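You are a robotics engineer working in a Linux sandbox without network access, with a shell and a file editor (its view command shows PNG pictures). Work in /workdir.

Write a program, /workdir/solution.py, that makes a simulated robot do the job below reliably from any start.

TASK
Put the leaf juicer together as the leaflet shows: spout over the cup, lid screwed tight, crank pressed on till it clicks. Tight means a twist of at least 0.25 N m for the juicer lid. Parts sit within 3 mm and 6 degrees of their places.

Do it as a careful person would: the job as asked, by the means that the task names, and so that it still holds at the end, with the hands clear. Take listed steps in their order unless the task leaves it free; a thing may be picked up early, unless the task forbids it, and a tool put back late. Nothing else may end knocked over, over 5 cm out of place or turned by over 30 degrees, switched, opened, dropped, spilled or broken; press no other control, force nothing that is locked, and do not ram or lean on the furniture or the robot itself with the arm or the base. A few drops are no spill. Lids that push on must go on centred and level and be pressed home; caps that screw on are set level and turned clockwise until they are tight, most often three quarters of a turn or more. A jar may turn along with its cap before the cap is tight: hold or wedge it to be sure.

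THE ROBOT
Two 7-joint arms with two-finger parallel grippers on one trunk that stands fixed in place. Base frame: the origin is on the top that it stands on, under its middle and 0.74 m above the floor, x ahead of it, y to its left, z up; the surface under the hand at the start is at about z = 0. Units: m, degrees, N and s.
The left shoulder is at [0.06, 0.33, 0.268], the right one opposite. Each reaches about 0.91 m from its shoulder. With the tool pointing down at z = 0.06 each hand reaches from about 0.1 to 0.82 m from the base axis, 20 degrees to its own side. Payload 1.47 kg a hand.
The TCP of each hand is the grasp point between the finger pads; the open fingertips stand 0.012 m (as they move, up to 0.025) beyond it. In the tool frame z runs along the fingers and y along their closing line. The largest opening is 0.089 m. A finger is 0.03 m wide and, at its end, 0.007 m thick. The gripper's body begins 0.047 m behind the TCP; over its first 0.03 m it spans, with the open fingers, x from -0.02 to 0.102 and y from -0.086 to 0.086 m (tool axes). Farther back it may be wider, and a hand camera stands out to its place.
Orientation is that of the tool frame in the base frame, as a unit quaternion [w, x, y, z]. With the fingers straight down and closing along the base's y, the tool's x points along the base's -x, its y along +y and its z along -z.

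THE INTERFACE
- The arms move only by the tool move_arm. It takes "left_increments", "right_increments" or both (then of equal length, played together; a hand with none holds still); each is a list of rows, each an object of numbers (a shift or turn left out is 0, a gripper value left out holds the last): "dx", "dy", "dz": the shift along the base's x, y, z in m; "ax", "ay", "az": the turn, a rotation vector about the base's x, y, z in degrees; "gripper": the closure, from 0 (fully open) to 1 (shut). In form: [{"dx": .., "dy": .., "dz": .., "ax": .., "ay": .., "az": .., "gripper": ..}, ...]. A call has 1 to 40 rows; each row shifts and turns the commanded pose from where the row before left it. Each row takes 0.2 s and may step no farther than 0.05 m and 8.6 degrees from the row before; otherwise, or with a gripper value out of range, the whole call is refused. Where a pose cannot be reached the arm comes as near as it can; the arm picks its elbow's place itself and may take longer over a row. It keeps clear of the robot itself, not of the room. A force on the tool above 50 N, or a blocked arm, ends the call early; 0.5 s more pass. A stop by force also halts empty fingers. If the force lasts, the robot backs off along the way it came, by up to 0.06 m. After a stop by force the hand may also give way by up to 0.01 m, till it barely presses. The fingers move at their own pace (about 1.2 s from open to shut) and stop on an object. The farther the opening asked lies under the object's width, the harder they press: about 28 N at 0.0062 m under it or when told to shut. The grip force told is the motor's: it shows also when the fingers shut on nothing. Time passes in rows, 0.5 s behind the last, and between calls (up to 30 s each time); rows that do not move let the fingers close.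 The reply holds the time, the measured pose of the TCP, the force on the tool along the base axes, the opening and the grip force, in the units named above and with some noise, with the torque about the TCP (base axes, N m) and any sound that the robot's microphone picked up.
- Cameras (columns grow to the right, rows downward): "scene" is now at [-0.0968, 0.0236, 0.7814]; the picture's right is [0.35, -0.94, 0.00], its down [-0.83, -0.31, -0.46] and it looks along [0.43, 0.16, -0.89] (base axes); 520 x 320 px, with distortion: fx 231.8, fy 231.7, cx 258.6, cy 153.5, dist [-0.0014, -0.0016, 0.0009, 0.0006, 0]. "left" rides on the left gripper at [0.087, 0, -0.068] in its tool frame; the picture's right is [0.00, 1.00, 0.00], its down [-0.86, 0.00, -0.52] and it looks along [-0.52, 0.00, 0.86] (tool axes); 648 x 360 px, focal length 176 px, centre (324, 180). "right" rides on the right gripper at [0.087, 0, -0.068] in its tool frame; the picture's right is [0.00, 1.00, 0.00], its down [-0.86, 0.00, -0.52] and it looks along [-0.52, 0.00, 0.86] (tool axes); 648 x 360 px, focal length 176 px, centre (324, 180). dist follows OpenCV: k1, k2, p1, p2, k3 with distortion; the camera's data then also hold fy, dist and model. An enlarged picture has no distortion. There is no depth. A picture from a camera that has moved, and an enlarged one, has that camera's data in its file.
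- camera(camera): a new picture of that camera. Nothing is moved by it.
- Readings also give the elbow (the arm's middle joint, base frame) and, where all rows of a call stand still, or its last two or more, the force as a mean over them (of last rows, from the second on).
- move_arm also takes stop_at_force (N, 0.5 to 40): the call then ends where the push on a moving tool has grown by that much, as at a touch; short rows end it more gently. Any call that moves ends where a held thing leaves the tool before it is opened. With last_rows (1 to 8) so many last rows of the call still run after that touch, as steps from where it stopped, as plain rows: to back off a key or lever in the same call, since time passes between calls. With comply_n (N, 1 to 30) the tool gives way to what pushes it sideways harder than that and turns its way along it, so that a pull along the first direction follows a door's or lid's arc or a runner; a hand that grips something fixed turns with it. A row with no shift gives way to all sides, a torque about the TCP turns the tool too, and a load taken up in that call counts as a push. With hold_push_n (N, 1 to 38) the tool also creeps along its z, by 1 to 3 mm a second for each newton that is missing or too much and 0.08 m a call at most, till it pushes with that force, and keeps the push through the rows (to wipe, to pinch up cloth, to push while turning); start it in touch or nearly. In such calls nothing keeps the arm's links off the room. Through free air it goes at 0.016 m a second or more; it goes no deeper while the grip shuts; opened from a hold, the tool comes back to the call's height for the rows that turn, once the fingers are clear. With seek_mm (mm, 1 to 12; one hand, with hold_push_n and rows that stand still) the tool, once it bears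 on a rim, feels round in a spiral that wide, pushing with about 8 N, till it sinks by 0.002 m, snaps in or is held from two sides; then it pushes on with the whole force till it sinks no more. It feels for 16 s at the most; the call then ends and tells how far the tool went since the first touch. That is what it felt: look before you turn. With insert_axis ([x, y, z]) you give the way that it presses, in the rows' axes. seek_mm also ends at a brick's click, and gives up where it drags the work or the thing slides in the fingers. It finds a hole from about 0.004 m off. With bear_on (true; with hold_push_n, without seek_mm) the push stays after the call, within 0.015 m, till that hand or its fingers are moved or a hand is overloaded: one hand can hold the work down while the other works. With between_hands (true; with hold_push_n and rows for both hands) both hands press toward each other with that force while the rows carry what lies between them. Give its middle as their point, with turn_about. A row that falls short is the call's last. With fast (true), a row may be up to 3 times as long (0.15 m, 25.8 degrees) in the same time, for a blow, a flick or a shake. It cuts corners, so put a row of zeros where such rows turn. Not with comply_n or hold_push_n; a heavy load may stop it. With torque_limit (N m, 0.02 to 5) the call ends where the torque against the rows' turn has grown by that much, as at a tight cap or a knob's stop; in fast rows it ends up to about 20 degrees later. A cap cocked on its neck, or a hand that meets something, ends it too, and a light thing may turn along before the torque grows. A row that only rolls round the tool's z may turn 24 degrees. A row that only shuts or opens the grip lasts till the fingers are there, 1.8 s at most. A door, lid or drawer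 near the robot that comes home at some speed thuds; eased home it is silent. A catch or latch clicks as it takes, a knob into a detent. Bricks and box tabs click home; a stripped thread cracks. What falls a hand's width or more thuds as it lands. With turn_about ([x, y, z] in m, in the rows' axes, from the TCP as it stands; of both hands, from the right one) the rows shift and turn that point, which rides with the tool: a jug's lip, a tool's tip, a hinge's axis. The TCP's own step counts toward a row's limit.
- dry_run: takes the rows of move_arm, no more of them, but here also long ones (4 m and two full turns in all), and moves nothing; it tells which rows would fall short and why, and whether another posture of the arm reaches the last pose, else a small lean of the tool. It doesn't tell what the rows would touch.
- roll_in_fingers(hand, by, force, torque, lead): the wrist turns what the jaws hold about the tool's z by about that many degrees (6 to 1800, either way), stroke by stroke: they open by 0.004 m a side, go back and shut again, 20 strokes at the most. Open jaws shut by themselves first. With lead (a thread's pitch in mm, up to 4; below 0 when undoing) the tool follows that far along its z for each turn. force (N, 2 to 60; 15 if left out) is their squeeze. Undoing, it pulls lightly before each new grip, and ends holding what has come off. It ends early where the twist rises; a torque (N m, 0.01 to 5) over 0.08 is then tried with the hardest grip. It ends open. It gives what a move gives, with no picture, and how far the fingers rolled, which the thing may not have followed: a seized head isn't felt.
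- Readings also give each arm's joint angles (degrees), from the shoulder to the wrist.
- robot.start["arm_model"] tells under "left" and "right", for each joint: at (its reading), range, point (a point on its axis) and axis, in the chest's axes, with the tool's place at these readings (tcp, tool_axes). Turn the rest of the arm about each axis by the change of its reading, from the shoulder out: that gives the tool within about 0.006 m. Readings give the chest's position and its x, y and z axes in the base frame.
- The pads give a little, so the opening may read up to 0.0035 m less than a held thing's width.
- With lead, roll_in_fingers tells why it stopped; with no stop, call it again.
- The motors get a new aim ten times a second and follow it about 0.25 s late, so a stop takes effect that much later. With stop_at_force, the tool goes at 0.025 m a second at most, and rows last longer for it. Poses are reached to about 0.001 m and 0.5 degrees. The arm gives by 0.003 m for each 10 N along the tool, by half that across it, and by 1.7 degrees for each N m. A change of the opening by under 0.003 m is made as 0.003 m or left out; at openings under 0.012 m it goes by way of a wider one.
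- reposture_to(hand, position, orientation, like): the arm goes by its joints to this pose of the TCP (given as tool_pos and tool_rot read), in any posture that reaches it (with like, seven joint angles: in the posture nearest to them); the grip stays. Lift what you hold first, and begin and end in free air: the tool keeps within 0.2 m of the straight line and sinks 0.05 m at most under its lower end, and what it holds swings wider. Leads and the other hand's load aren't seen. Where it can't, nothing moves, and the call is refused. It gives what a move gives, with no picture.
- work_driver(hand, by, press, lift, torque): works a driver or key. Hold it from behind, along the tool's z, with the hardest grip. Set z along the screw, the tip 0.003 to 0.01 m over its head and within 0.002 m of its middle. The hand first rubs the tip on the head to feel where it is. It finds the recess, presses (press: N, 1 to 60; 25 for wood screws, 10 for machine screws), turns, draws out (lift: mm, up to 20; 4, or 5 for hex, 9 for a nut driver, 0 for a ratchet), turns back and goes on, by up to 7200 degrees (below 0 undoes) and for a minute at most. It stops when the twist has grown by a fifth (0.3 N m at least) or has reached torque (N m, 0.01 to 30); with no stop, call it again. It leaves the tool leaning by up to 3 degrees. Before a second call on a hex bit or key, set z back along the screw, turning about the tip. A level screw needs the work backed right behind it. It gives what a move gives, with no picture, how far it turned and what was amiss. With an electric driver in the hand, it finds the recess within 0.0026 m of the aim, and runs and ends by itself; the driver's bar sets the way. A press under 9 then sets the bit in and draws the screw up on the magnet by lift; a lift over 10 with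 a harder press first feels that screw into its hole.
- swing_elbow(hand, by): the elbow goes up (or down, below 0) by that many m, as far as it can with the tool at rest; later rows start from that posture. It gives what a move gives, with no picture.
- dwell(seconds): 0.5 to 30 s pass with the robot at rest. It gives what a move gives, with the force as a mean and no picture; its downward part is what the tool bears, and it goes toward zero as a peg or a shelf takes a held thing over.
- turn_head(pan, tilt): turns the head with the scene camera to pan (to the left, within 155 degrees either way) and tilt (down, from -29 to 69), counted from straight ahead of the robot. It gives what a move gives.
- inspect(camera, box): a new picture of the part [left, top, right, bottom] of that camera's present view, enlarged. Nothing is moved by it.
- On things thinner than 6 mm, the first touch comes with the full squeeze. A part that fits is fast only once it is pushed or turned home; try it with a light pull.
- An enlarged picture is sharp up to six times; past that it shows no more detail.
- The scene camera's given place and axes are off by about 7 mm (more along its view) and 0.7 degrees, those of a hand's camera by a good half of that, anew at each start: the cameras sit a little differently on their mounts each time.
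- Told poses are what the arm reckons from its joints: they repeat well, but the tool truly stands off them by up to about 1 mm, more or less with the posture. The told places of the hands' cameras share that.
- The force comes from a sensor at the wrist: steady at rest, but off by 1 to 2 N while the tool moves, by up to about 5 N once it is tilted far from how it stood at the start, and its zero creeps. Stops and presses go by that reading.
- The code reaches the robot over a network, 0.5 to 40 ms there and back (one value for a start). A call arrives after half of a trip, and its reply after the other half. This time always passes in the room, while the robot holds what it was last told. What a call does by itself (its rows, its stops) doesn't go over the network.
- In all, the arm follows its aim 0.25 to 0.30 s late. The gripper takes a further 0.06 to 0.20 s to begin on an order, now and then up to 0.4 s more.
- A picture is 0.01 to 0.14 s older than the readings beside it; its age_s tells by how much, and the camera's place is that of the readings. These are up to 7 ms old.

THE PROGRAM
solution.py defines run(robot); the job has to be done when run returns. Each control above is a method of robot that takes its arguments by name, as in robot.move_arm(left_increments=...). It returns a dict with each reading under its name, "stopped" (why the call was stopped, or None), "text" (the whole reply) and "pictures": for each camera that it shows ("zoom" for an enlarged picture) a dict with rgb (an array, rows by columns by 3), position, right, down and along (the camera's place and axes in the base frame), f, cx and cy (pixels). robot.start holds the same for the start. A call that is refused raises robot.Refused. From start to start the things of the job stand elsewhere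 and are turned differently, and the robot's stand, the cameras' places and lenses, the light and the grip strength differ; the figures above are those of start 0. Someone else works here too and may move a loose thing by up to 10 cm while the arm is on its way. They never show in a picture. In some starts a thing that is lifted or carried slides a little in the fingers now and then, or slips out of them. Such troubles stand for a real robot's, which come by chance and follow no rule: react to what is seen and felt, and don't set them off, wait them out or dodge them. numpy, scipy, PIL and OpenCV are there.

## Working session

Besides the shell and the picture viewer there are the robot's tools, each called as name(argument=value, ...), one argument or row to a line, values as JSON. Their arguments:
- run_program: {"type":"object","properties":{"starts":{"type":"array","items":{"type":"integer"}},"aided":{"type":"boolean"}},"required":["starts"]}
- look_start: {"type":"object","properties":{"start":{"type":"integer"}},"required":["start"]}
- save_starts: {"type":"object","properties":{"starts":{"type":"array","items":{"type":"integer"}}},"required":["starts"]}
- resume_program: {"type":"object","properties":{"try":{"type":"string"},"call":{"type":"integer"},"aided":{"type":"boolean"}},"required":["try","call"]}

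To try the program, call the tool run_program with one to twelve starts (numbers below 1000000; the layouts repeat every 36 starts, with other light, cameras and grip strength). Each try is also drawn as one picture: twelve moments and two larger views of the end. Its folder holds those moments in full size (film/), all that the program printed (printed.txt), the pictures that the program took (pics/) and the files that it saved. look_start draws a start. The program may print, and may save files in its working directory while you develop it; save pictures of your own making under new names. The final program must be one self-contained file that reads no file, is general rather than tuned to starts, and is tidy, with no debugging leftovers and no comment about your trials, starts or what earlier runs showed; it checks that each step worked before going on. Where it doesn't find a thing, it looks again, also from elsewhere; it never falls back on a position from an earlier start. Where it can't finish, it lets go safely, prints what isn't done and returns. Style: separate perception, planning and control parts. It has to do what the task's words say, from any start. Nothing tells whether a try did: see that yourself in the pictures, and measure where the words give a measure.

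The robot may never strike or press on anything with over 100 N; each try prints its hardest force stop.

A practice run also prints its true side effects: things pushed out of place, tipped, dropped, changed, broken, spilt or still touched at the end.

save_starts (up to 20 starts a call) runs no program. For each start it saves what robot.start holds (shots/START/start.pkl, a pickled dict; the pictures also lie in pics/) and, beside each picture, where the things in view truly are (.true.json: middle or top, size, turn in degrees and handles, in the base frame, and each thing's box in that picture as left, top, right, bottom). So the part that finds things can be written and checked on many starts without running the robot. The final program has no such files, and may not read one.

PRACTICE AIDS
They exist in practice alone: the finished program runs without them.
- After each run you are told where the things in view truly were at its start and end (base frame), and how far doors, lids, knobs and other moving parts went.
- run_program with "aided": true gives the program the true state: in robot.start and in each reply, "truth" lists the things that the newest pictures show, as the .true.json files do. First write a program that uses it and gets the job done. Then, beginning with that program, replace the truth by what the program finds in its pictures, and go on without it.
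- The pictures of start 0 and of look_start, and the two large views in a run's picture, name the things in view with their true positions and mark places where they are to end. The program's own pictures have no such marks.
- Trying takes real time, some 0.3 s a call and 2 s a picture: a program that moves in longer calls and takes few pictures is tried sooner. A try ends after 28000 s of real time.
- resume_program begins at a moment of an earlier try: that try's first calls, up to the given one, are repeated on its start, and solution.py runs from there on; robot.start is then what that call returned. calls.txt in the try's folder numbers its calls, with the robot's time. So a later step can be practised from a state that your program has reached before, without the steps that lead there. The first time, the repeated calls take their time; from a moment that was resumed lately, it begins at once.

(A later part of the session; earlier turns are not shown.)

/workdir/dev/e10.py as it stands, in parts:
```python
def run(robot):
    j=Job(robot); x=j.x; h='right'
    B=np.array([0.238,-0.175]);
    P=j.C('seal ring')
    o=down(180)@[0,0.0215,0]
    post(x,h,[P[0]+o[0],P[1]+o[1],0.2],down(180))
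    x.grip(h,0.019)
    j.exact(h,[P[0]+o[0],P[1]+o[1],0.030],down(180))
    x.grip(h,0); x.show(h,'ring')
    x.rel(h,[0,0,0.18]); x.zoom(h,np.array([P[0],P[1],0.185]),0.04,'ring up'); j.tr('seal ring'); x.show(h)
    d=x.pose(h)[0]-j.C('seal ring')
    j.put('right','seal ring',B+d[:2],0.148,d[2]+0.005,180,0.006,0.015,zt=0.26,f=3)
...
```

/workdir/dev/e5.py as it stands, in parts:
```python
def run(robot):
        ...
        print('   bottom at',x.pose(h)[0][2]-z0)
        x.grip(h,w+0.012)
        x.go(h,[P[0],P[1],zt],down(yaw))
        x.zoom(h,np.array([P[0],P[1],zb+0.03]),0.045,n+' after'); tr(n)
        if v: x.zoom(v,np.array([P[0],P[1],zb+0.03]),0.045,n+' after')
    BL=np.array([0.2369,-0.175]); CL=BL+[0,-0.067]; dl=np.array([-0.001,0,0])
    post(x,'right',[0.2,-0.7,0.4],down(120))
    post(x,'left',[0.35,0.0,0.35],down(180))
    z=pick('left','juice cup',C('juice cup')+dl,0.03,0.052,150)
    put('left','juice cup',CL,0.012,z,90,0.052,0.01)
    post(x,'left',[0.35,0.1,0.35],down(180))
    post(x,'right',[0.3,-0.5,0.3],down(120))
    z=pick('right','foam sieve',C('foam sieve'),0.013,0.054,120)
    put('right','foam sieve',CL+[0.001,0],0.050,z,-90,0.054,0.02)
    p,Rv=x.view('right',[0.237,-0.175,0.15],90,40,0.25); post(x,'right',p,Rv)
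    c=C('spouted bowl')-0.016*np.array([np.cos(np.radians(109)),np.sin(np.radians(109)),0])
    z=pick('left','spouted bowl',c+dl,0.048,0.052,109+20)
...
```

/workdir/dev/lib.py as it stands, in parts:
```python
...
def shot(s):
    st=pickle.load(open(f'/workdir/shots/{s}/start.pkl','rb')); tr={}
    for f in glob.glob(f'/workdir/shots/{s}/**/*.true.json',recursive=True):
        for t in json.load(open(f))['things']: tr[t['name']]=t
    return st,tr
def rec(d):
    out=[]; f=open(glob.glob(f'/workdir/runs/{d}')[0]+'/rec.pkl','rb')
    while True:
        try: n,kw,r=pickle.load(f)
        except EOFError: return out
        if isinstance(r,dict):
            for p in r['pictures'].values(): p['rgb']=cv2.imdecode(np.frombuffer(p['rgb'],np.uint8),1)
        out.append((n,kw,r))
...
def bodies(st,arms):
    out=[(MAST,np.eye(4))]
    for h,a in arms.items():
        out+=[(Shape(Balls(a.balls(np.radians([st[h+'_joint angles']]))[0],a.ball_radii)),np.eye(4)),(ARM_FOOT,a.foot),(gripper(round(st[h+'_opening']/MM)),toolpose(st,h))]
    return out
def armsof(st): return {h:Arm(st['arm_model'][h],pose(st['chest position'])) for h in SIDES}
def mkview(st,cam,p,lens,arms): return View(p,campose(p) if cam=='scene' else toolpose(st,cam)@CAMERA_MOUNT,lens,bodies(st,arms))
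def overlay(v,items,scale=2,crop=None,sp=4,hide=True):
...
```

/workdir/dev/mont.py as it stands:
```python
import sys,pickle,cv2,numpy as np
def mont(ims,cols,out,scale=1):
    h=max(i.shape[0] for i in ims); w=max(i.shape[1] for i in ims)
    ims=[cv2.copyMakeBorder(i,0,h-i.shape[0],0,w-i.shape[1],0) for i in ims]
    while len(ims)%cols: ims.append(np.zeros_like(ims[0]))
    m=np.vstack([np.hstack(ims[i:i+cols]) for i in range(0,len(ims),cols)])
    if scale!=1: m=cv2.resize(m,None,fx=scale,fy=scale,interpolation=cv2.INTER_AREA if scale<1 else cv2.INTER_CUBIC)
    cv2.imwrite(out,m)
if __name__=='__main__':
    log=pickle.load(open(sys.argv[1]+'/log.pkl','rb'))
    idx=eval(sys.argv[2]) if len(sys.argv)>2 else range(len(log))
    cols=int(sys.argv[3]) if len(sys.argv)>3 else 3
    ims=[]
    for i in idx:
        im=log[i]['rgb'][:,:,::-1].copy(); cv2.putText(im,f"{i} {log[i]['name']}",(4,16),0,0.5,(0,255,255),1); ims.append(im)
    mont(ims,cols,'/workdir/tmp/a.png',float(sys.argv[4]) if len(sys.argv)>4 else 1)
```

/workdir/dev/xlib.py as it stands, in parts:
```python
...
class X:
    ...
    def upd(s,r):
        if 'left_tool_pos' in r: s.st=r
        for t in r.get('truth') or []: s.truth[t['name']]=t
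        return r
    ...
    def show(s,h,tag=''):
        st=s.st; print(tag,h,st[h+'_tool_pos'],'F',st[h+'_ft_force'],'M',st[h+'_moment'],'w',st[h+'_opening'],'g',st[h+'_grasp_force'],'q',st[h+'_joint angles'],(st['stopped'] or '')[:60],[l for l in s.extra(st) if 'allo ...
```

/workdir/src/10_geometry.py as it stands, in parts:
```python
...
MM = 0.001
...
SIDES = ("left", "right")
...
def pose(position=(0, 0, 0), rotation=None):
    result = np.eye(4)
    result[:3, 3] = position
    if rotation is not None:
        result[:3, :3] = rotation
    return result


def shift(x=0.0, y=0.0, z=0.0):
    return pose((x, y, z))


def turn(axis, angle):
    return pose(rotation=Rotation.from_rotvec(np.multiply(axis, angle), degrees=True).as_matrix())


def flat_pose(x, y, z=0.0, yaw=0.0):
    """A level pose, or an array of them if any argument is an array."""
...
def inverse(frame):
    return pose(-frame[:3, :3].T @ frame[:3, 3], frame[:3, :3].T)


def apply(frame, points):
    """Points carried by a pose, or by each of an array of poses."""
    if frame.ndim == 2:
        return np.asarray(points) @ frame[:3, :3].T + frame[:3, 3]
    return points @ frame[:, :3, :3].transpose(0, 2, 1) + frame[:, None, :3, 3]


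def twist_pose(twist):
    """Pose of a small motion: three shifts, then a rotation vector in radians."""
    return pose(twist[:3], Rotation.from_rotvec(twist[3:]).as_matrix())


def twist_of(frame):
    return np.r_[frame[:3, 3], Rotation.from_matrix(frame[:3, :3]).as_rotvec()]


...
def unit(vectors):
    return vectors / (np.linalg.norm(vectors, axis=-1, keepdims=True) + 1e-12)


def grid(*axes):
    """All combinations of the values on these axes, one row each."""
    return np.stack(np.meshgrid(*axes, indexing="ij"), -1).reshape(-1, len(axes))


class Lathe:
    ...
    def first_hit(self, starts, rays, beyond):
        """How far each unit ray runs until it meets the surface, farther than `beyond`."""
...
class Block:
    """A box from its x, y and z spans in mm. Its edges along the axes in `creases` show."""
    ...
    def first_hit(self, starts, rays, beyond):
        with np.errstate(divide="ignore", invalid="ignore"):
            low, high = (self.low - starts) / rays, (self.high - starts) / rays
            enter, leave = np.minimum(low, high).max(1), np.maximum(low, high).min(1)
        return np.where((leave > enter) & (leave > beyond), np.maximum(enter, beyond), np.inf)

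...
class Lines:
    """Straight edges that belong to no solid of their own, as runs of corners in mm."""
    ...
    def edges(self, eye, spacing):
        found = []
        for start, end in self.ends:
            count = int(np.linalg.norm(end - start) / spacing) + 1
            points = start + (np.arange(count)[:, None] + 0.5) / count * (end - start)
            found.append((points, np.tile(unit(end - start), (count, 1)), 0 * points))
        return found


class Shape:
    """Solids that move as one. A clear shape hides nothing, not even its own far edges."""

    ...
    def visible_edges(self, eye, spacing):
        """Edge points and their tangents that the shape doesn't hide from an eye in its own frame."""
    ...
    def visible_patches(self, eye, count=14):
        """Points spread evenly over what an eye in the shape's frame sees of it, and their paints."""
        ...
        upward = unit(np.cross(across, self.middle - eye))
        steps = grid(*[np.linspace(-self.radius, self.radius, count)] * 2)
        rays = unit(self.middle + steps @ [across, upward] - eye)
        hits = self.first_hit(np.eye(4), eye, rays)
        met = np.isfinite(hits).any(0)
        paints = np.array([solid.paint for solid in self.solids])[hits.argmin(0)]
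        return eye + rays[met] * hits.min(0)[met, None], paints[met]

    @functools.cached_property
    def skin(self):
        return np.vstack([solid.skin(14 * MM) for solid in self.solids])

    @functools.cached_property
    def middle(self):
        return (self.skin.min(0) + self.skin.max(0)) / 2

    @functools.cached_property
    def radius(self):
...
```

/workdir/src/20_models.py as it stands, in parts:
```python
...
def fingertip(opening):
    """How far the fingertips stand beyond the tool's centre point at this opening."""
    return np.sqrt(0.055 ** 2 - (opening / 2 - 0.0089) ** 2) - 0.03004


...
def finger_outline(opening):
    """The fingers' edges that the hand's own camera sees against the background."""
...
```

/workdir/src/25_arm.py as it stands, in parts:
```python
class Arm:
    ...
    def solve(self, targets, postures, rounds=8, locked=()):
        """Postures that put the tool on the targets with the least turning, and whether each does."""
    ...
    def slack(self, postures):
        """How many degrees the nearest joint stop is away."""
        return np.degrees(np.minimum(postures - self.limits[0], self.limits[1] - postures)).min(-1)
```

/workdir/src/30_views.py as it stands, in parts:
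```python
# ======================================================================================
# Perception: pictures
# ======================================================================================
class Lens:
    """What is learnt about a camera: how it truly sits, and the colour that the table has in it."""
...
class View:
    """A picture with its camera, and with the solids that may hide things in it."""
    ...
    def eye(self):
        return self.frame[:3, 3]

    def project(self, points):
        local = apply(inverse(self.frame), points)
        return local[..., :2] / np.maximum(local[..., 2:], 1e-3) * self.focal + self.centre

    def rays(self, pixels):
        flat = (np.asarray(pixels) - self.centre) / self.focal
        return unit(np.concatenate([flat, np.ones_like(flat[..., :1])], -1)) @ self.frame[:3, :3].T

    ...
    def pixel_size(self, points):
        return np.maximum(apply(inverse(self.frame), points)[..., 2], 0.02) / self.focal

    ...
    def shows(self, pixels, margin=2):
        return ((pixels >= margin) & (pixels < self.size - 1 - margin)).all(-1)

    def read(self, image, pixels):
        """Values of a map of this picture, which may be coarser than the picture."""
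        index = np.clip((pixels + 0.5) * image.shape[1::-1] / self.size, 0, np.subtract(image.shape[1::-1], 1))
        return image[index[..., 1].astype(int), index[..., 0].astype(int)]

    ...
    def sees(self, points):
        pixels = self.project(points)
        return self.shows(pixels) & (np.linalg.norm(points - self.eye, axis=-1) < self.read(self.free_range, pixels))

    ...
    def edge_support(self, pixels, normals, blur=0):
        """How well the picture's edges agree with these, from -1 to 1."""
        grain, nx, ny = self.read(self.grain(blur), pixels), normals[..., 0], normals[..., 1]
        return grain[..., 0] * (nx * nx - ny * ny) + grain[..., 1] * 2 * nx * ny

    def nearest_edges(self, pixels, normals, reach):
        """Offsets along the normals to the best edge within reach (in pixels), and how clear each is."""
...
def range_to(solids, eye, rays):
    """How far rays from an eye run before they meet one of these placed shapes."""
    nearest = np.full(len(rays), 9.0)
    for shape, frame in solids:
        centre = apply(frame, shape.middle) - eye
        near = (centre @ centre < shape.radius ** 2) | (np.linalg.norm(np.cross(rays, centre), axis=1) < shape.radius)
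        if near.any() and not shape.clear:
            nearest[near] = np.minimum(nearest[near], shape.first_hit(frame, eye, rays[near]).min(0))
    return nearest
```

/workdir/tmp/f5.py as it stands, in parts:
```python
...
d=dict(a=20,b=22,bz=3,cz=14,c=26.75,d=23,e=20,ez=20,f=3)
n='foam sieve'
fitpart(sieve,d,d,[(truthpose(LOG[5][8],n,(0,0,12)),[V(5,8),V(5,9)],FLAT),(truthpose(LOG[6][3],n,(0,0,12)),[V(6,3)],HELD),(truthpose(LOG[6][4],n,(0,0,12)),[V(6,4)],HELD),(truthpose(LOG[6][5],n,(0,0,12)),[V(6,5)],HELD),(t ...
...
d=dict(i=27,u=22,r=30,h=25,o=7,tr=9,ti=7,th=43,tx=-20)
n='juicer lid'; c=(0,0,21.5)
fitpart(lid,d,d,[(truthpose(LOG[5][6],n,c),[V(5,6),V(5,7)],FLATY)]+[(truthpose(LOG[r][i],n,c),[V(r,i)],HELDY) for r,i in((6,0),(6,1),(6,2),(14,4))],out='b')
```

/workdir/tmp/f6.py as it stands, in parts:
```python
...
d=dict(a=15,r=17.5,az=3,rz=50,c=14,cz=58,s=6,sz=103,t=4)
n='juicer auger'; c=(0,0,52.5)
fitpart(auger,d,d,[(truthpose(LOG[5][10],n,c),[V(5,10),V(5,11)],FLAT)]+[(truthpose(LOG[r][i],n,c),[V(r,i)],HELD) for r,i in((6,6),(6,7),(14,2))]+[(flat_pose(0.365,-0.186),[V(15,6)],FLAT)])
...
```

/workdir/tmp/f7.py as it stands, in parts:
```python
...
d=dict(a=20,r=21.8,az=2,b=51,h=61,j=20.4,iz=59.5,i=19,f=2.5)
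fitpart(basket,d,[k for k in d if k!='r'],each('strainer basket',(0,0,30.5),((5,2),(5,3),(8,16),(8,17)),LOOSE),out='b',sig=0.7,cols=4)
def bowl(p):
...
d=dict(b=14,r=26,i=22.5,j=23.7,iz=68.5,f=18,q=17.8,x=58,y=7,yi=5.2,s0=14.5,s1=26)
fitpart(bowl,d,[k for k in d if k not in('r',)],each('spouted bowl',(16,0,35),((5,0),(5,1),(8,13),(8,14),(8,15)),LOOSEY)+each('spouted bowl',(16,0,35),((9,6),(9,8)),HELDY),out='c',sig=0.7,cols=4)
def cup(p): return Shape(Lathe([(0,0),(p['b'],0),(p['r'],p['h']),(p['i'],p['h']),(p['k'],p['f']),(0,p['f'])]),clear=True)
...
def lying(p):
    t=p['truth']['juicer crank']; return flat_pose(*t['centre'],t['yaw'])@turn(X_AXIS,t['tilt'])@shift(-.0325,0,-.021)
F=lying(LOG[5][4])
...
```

View /workdir/tmp/a.png

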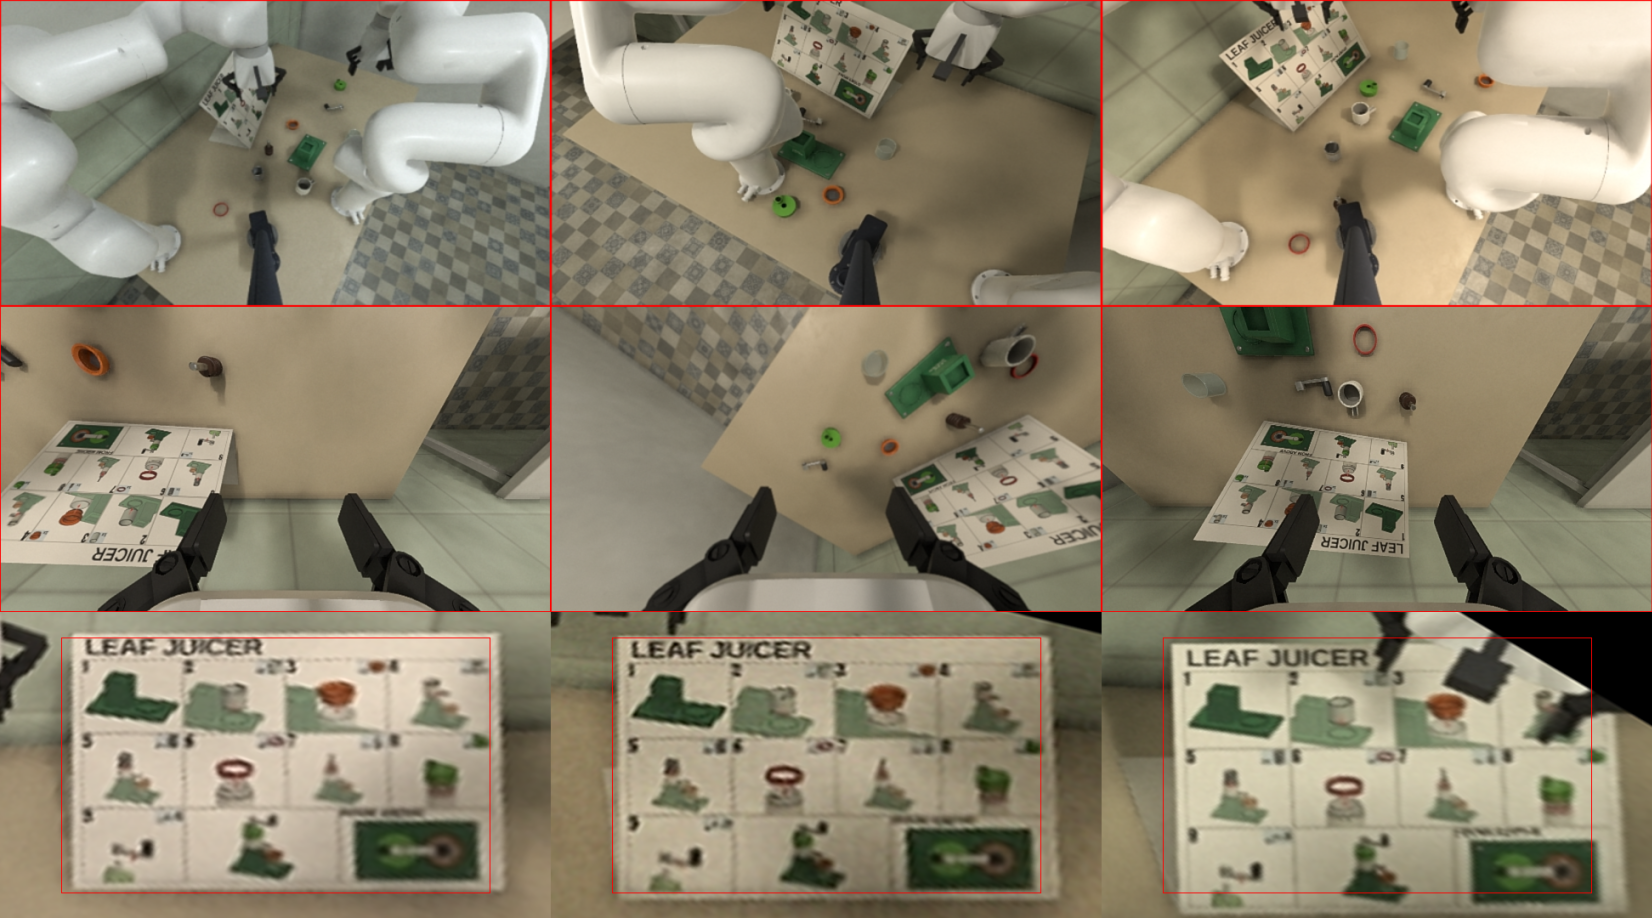

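```bash
cd /workdir; python3 - <<'E'
p='/workdir/src/30_views.py'; s=open(p).read()
s=s.replace('''    """How far rays from an eye run before they meet one of these placed shapes."""''','''    """How far rays from an eye run before they meet one of these placed shapes, its own housing apart."""''')
s=s.replace('''            nearest[near] = np.minimum(nearest[near], shape.first_hit(frame, eye, rays[near]).min(0))
''','''            hits = shape.first_hit(frame, eye, rays[near])
            nearest[near] = np.minimum(nearest[near], np.where(hits > 0.03, hits, np.inf).min(0))
''')
s=s.replace('''    @functools.cached_property
    def tints(self):''','''    def edges_of(self, shape, frame, screens):
        """Points and tangents along those edges of a placed shape that the picture should show."""
        spacing = max(4 * self.pixel_size(apply(frame, shape.middle)), shape.radius / 40)
        points, tangents = shape.visible_edges(apply(inverse(frame), self.eye), spacing)
        points, tangents = apply(frame, points), tangents @ frame[:3, :3].T
        ranges = np.linalg.norm(points - self.eye, axis=1)
        seen = self.shows(self.project(points), 4) & (range_to(screens, self.eye, unit(points - self.eye)) > ranges)
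        return points[seen], tangents[seen], seen.mean()

    @functools.cached_property
    def tints(self):''')
open(p,'w').write(s)
p='/workdir/src/10_geometry.py'; s=open(p).read()
s=s.replace("return np.vstack([solid.skin(14 * MM) for solid in self.solids])","return np.vstack([solid.skin(14 * MM) for solid in self.solids or self.drawn])")
s=s.replace('''            found.append((points, np.tile(unit(end - start), (count, 1)), 0 * points))
        return found
''','''            found.append((points, np.tile(unit(end - start), (count, 1)), 0 * points))
        return found

    def skin(self, spacing):
        return np.vstack(self.ends)
''')
open(p,'w').write(s)
E
cat > src/35_fit.py <<'E'


# ======================================================================================
# Perception: measuring poses by edges
# ======================================================================================

@dataclasses.dataclass
class Fit:
    frame: np.ndarray
    agreement: float    # share of the edges in view that the pictures show where they should be
    in_view: float      # share of the edges that is in view
    spread: np.ndarray  # expected error of the position along the slack's axes


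def fit_pose(sights, expected, slack, reaches=(6, 4, 2.5, 2, 1.5), axes=np.eye(3), also_hidden_by=()):
    """The pose that lays shapes on their edges in pictures; `sights` holds pairs of a view and a shape.

    `slack` tells how far off the expected pose may be: three shifts in mm and three turns, along `axes`.
    """
    frame, basis = expected, np.kron(np.eye(2), axes)
    stiffness = basis @ np.diag(np.r_[np.multiply(slack[:3], MM), np.radians(slack[3:])] ** -2.0) @ basis.T
    for reach in reaches:
        effects, offsets, clarity, shares = [], [], [], []
        for view, shape in sights:
            points, tangents, share = view.edges_of(shape, frame, [*view.screens, *also_hidden_by])
            shares.append(share)
            if len(points):
                pixels, normals = view.normals(points, tangents)
                push = ((view.project(points + 0.1 * MM * np.eye(3)[:, None]) - pixels) * normals).sum(2).T / (0.1 * MM)
                effects.append(np.c_[push, np.cross(points - frame[:3, 3], push)])
                found = view.nearest_edges(pixels, normals, reach)
                offsets.append(found[0])
                clarity.append(found[1] * np.clip(1 + view.edge_support(pixels + found[0][:, None] * normals, normals),
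                                                  0, 1))
        if not effects:
            return Fit(expected, 0.0, 0.0, np.multiply(slack[:3], MM))
        effects, offsets, clarity = map(np.concatenate, (effects, offsets, clarity))
        strain = np.r_[frame[:3, 3] - expected[:3, 3], twist_of(frame @ inverse(expected))[3:]]
        step = np.zeros(6)
        for tolerance in np.geomspace(reach, max(0.8, reach / 4), 8):
            weights = 0.2 * clarity / (1 + ((offsets - effects @ step) / tolerance) ** 2) ** 2
            normal = effects.T @ (effects * weights[:, None]) + stiffness
            step = np.linalg.solve(normal, effects.T @ (weights * offsets) - stiffness @ strain)
        frame = pose(frame[:3, 3] + step[:3], twist_pose(step)[:3, :3] @ frame[:3, :3])
    agreement = np.mean(clarity * (abs(offsets - effects @ step) < 1))
    return Fit(frame, agreement, np.mean(shares), np.sqrt(np.diag(basis.T @ np.linalg.inv(normal) @ basis))[:3])
E
cat > tmp/q.py <<'E'
exec(open('/workdir/dev/lib.py').read())
ims=[]
for s in range(36,48):
    R=rec(f'016_start{s}'); arms=armsof(R[0][2]); V={'left':[],'right':[]}; L={h:Lens() for h in SIDES}
    for n,kw,r in R:
        if 'left_tool_pos' in r: st=r
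        if n=='inspect':
            h=kw['camera']; v=View(r['pictures']['zoom'],CAMERA_MOUNT,L[h]); V[h].append((v,finger_outline(st[h+'_opening'])))
    for h in SIDES:
        best=None; t=time.time()
        # coarse search over the camera's place
        G=grid(*[np.arange(-16,17,2)*MM]*3); sc=0
        for v,sh in V[h]:
            P,T=sh.visible_edges(np.zeros(3),3*MM); px,n=v.normals(P+G[:,None],T); sc=sc+(v.edge_support(px,n,2.5)*v.shows(px)).mean(1)
        g=G[sc.argmax()]
        f=fit_pose(V[h],pose(g),(6,6,6,0.5,0.5,0.5),reaches=(8,5,3,2,1.5,1.5))
        L[h].correction=inverse(CAMERA_MOUNT)@inverse(f.frame)@CAMERA_MOUNT
        print(s,h,g*1000,round(sc.max(),2),twist_of(L[h].correction)*1000,round(f.agreement,2),f.spread*1000,round(time.time()-t,2))
        if s<39: ims+=[overlay(v,[(sh,np.eye(4))],1.2) for v,sh in V[h]][s%2:s%2+1]
mont(ims,2,'tmp/a.png')
E
python3 tmp/q.py
```

```text
36 left [-2.  0.  4.] 1.6 [ 0.4   0.53 -5.16 -1.24  0.8   4.44] 0.93 [0.14 0.06 0.24] 0.17
36 right [ 4. -2. -4.] 0.98 [ 3.07  1.73  5.04  0.06 -2.09  1.54] 0.91 [0.12 0.06 0.2 ] 0.14
37 left [-4.  4. -2.] 1.59 [-3.64 -4.22 -0.88  1.35 -1.54  4.44] 0.87 [0.15 0.06 0.22] 0.15
37 right [0. 0. 4.] 1.52 [-0.34  1.99 -2.92 -2.19  3.17  5.64] 0.9 [0.14 0.06 0.23] 0.15
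38 left [-2.  2. -6.] 1.24 [-0.63 -4.02  3.97  2.55 -4.32  3.18] 0.95 [0.12 0.06 0.2 ] 0.14
38 right [-4.  0.  0.] 1.39 [-0.63 -3.06 -1.7   2.17  1.95  4.55] 0.94 [0.13 0.06 0.22] 0.15
39 left [-2. -4.  0.] 1.4 [ 4.26 -2.11 -1.35 -2.03  0.64 -2.37] 0.88 [0.14 0.06 0.22] 0.14
39 right [  2.   0. -10.] 1.07 [ 1.11 -3.44  8.03 -2.01 -2.9   1.44] 0.95 [0.12 0.07 0.2 ] 0.15
40 left [0. 0. 0.] 1.11 [ 0.42 -0.14  0.94 -0.55  2.25  1.59] 0.95 [0.12 0.06 0.23] 0.14
40 right [ 2. -6.  0.] 1.37 [ 5.85  1.51  2.28 -6.15 -3.17 -6.53] 0.97 [0.13 0.07 0.21] 0.15
41 left [-2.  0.  2.] 0.95 [-1.55 -1.06 -2.88 -3.71  1.24 -9.63] 1.0 [0.12 0.07 0.22] 0.14
41 right [ 2.  2. -4.] 1.19 [-2.24 -1.45  3.96 -4.4   3.77 -2.37] 0.89 [0.11 0.06 0.21] 0.14
42 left [ 4.  2. -8.] 1.11 [-0.77 -0.31  8.3  -0.69 -3.31 -0.88] 0.91 [0.12 0.06 0.21] 0.13
42 right [2. 2. 0.] 1.45 [-1.58  2.4   1.99  0.93  0.86  3.97] 0.81 [0.13 0.06 0.22] 0.14
43 left [4. 2. 0.] 1.41 [-1.88  4.19  2.01 -0.69  0.91  5.9 ] 0.96 [0.11 0.06 0.21] 0.13
43 right [4. 0. 0.] 1.05 [ 0.55  2.45  1.9  -2.58  2.93  3.27] 0.97 [0.12 0.06 0.21] 0.14
44 left [-2.  0.  0.] 1.61 [ 0.45 -2.06 -1.13 -1.64 -3.51  5.16] 0.94 [0.13 0.06 0.21] 0.14
44 right [ 2. -2. -6.] 1.55 [ 1.72 -2.11  5.3  -0.93  4.91  1.98] 0.82 [0.13 0.06 0.2 ] 0.15
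45 left [-2.  2. -2.] 0.87 [-1.22 -2.7   0.81 -3.88  0.92 -0.26] 0.96 [0.13 0.07 0.22] 0.15
45 right [-4. -2.  6.] 1.09 [ 0.74  0.38 -6.28  0.1   4.22  4.42] 0.9 [0.15 0.06 0.25] 0.15
46 left [-4. -4.  2.] 1.09 [ 3.15 -2.05 -2.44 -1.68 -0.57 -3.08] 0.97 [0.13 0.06 0.22] 0.15
46 right [-6.  4.  6.] 1.26 [-2.6  -1.61 -8.22 -0.94 -4.55  2.11] 0.97 [0.14 0.06 0.25] 0.15
47 left [-2. -2. -4.] 1.18 [ 2.3  -2.99  1.88  3.63  4.02  1.8 ] 0.78 [0.14 0.06 0.21] 0.14
47 right [-2.  0.  0.] 1.56 [ 0.98 -1.69 -0.82 -0.16 -4.15  4.98] 0.99 [0.12 0.06 0.2 ] 0.15
```

View /workdir/tmp/a.png

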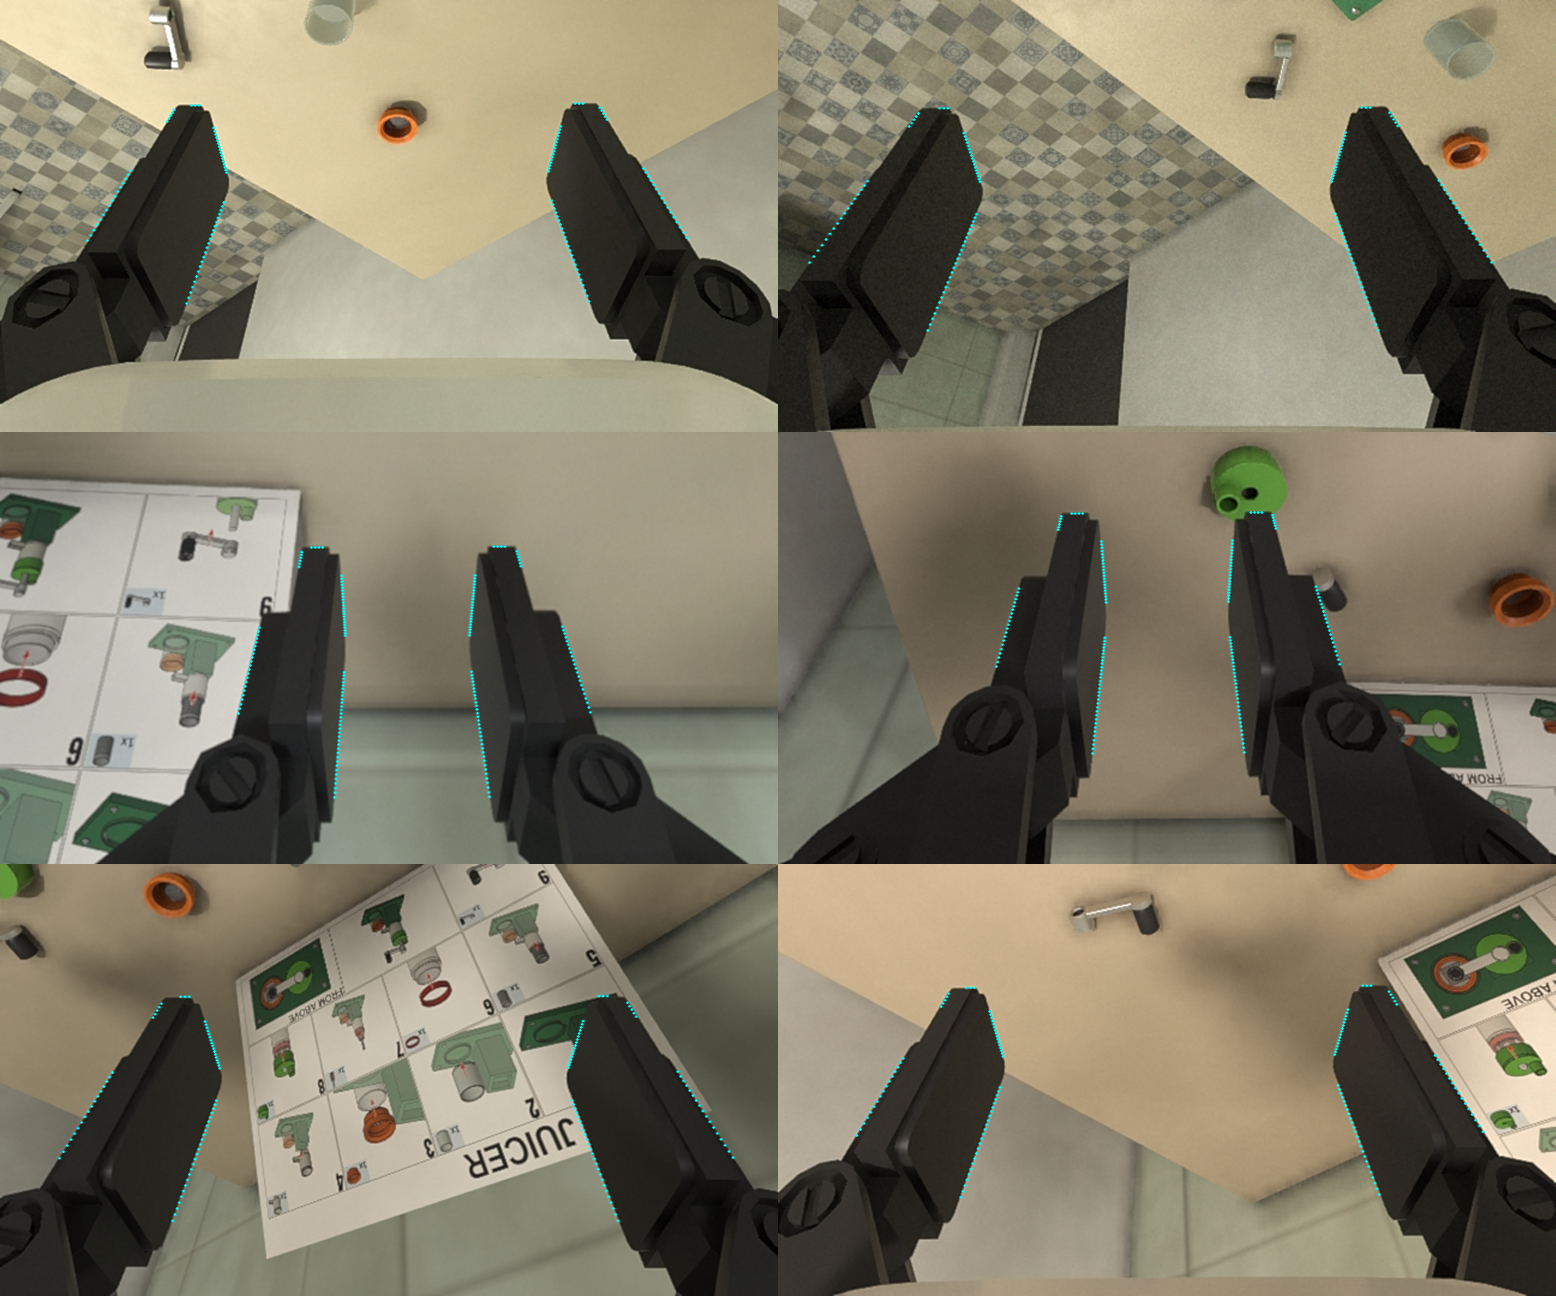

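```bash
cd /workdir; cat > src/22_things.py <<'E'

# The table's frame lies in the middle of its top, with y toward the wall behind it.
TABLE_HALF = np.array([0.70, 0.43])
TABLE = Shape(lines=Lines([(700, 430, 0), (-700, 430, 0), (-700, -430, 0), (700, -430, 0), (700, 430, 0)]), clear=True)
WALLS = Shape(Block((-1500, 1500), (430, 900), (-100, 1500)), Block((1000, 1500), (-1500, 900), (-100, 1500)))
LEAFLET = Shape(Block((-210, 210), (0, 3), (0, 300), "paper", "xz"), Block((75, 195), (-1, 0), (12, 85), "pine", "xz"),
                Block((-195, -115), (-1, 0), (200, 240), "pine"),
                Block((-210, 210), (3, 165), (90, 140)), Block((-210, 210), (3, 90), (45, 225)))


@dataclasses.dataclass(frozen=True)
class Grip:
    """A way to hold a part: the fingers close on `width` mm round an axis along the part's z."""

    width: float
    point: tuple           # where the fingers aim, in the part's frame
    pitch: float = 0       # angle of the fingers to the part's -z
    past: float = 0        # how far the fingertips go beyond the point
    aside: float = 0       # how far the hand stands off the point along its closing line
    spare: float = 20      # how much wider the fingers come on
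    bearings: tuple = tuple(range(0, 360, 15))
    seats: bool = True     # whether the part can be fitted from this grip

    def hold(self, bearing):
        """The tool's pose in the part's frame."""
        return (pose(np.multiply(self.point, MM)) @ turn(Z_AXIS, bearing) @ turn(Y_AXIS, self.pitch) @ TOOL_DOWN
                @ shift(0, self.aside * MM, self.past * MM - fingertip(self.width * MM)))


@dataclasses.dataclass(eq=False)
class Thing:
    name: str
    shape: Shape
    rests: tuple = ((0, 0),)   # tilt and roll of each way it can lie on the table, the usual one first
    plain: bool = False        # whether it looks the same all round its z
    grips: tuple = ()
    seat: tuple = (0, 0)       # x and z of its place in the base's frame
    entry: float = 0           # how far above its place it can first touch

    @functools.cached_property
    def rest_poses(self):
        tipped = [turn(X_AXIS, tilt) @ turn(Z_AXIS, roll) for tilt, roll in self.rests]
        return [shift(z=-apply(frame, self.shape.skin)[:, 2].min()) @ frame for frame in tipped]


ANY_WAY_UP = ((0, 0), (90, 0), (180, 0))
leaflet = Thing("leaflet", LEAFLET, rests=((-27.8, 0),))
base = Thing("base", BASE)
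cup = Thing("cup", CUP, ANY_WAY_UP, True)
sieve = Thing("sieve", SIEVE, ((0, 0), (180, 0)), True)
bowl = Thing("bowl", BOWL, ((0, 0), (90, -20), (90, 200), (180, 0)))
basket = Thing("basket", BASKET, ANY_WAY_UP, True)
ring = Thing("seal ring", RING, ((0, 0),), True)
auger = Thing("auger", AUGER, ((0, 0), (90, 0)), True)
lid = Thing("lid", LID)
crank = Thing("crank", CRANK, ((90, 0), (-90, 0), (0, 0)))
PARTS = (cup, sieve, bowl, basket, ring, auger, lid, crank)
E
cat >> dev/lib.py <<'E'
NAMES={'juice cup':cup,'foam sieve':sieve,'spouted bowl':bowl,'strainer basket':basket,'seal ring':ring,'juicer auger':auger,'juicer lid':lid,'juicer crank':crank,'juicer leaflet':leaflet}
CEN={cup:(0,0,26),sieve:(0,0,12),bowl:(16,0,35),basket:(0,0,30.5),ring:(0,0,5),auger:(0,0,52.5),lid:(0,0,21.5),crank:(32.5,0,21)}
def truepose(t):
    th=NAMES[t['name']]
    if th is leaflet: return flat_pose(*t['centre'][:2],0,t['yaw'])@shift(0,-0.09,0)@turn(X_AXIS,-27.8)
    return flat_pose(*t['centre'],t['yaw'])@turn(X_AXIS,t['tilt'])@pose(-np.array(CEN[th])*MM)
def calib(sights,lens):
    G=grid(*[np.arange(-16,17,2)*MM]*3); sc=0
    for v,sh in sights:
        P,T=sh.visible_edges(np.zeros(3),3*MM); px,n=v.normals(P+G[:,None],T); sc=sc+(v.edge_support(px,n,v.focal/160)*v.shows(px)).mean(1)
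    f=fit_pose(sights,pose(G[sc.argmax()]),(6,6,6,0.5,0.5,0.5),reaches=(6,4,3,2,1.5,1.5))
    lens.correction=inverse(CAMERA_MOUNT)@inverse(f.frame)@CAMERA_MOUNT; return f
E
cat > tmp/q.py <<'E'
exec(open('/workdir/dev/lib.py').read())
S=collections.defaultdict(list); E=[]
for s in range(36):
    st,tr=shot(s); arms=armsof(st)
    for c in ('scene','left','right'):
        L=Lens(); p=st['pictures'][c]
        if c!='scene': calib([(View(p,CAMERA_MOUNT,L),finger_outline(st[c+'_opening']))],L)
        v=mkview(st,c,p,L,arms)
        if 'juicer leaflet' in tr: v.screens.append((LEAFLET,truepose(tr['juicer leaflet'])))
        cs=np.array([t['centre'][:2] for n,t in tr.items() if 'leaflet' not in n])
        P=grid(np.arange(-0.2,0.8,0.01),np.arange(-0.8,0.8,0.01),[0]); d=np.linalg.norm(P[:,None,:2]-cs,axis=2).min(1); P=P[(d>0.06)&(d<0.11)]; P=P[v.sees(P)]
        if len(P)<60: continue
        T=v.read(v.tints,v.project(P)); ref=np.median(T,0); S['table'].append(T-ref); S['ref'].append(ref[None])
        for n,t in tr.items():
            th=NAMES[n]; F=truepose(t); G=grid(*[np.arange(-24,25,2)*MM]*2,[0])
            scr=[x for x in v.screens if x[0] is not th.shape]
            P,T,sh=v.edges_of(th.shape,F,scr)
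            if sh<(0.5 if th is leaflet else 0.9): continue
            px,nn=v.normals(P+G[:,None],T); sc=v.edge_support(px,nn,1).mean(1); F=pose(G[sc.argmax()])@F
            if c!='scene' and th is not leaflet: E.append(G[sc.argmax()]*1000)
            Q,pa=th.shape.visible_patches(apply(inverse(F),v.eye),20); Q=apply(F,Q); ok=v.shows(v.project(Q))&(range_to(scr,v.eye,unit(Q-v.eye))>np.linalg.norm(Q-v.eye,axis=1))
            C=v.read(v.tints,v.project(Q))-ref
            for k in set(pa): S[f'{th.name}/{k}'].append(C[(pa==k)&ok])
E=np.array(E); print('hand err rms',np.sqrt((E**2).mean(0)),len(E))
for k in sorted(S):
    A=np.vstack(S[k])
    if len(A)<10: continue
    q=np.quantile(A,[0.1,0.5,0.9],axis=0); print(f'{k:18s}',len(S[k]),'a',q[:,0],'b',q[:,1],'L',q[:,2])
pickle.dump(dict(S),open('tmp/S.pkl','wb'))
ims=[]
for k in sorted(S):
    A=np.vstack(S[k])
    if len(A)<300 or k=='ref': continue
    h1=np.histogram2d(A[:,1],A[:,0],120,[[-1.5,0.9],[-1.2,1.6]])[0]; h2=np.histogram2d(A[:,2],A[:,1],120,[[-2.2,1],[-0.6,0.6]])[0]
    im=np.hstack([(h/h.max())**0.4*255 for h in(h1,h2)]).astype(np.uint8); im=cv2.cvtColor(cv2.resize(im,None,fx=1.6,fy=1.6),cv2.COLOR_GRAY2BGR)
    cv2.drawMarker(im,(int(1.2/2.8*192),int(1.5/2.4*192)),(0,0,255),0,6); cv2.drawMarker(im,(288,int(2.2/3.2*192)),(0,0,255),0,6); cv2.putText(im,k,(2,14),0,0.5,(0,255,255)); ims.append(im)
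mont(ims,4,'tmp/a.png')
E
time python3 tmp/q.py
```

```text
hand err rms [3.03 2.7  0.  ] 316
auger/brown        67 a [0.03 0.11 0.18] b [-0.12 -0.03  0.03] L [-1.49 -1.06 -0.5 ]
auger/steel        67 a [-0.05  0.01  0.09] b [-0.05 -0.    0.08] L [-0.96 -0.42 -0.12]
basket/dim         45 a [-0.09 -0.06 -0.02] b [0.03 0.12 0.17] L [-1.49 -0.71 -0.2 ]
basket/steel       45 a [-0.04 -0.02 -0.  ] b [-0.    0.05  0.09] L [-0.68 -0.38 -0.08]
bowl/white         66 a [-0.06 -0.04 -0.02] b [0.01 0.07 0.11] L [-0.88 -0.23  0.19]
crank/black        62 a [-0.07 -0.03  0.01] b [-0.01  0.06  0.14] L [-1.35 -0.97 -0.49]
crank/steel        62 a [-0.07 -0.04  0.  ] b [0.01 0.07 0.12] L [-0.47 -0.18  0.07]
cup/glass          56 a [-0.11 -0.08 -0.05] b [0.02 0.06 0.09] L [-0.25 -0.09  0.02]
leaflet/None       36 a [-0.06 -0.04  0.  ] b [-0.05  0.04  0.09] L [-0.65 -0.35  0.04]
leaflet/paper      76 a [-0.12 -0.04 -0.03] b [0.   0.1  0.12] L [-0.32  0.16  0.38]
leaflet/pine       76 a [-0.49 -0.31 -0.04] b [-0.29 -0.14  0.09] L [-1.14 -0.81  0.06]
lid/lime           58 a [-0.53 -0.47 -0.24] b [-0.73 -0.63 -0.31] L [-0.96 -0.51 -0.25]
ref                108 a [0.04 0.09 0.12] b [-0.26 -0.21 -0.17] L [4.73 4.88 5.02]
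seal ring/red      63 a [0.17 0.38 0.84] b [-0.14 -0.03  0.02] L [-1.26 -0.57 -0.22]
sieve/orange       66 a [0.28 0.44 0.57] b [-0.65 -0.38 -0.17] L [-1.17 -0.6  -0.24]
sieve/steel        66 a [-0.03  0.12  0.38] b [-0.24  0.04  0.15] L [-1.25 -0.76 -0.42]
table              108 a [-0.02  0.    0.01] b [-0.03  0.    0.03] L [-0.37  0.    0.18]
real	0m21.232s
user	0m33.832s
sys	0m1.075s
```

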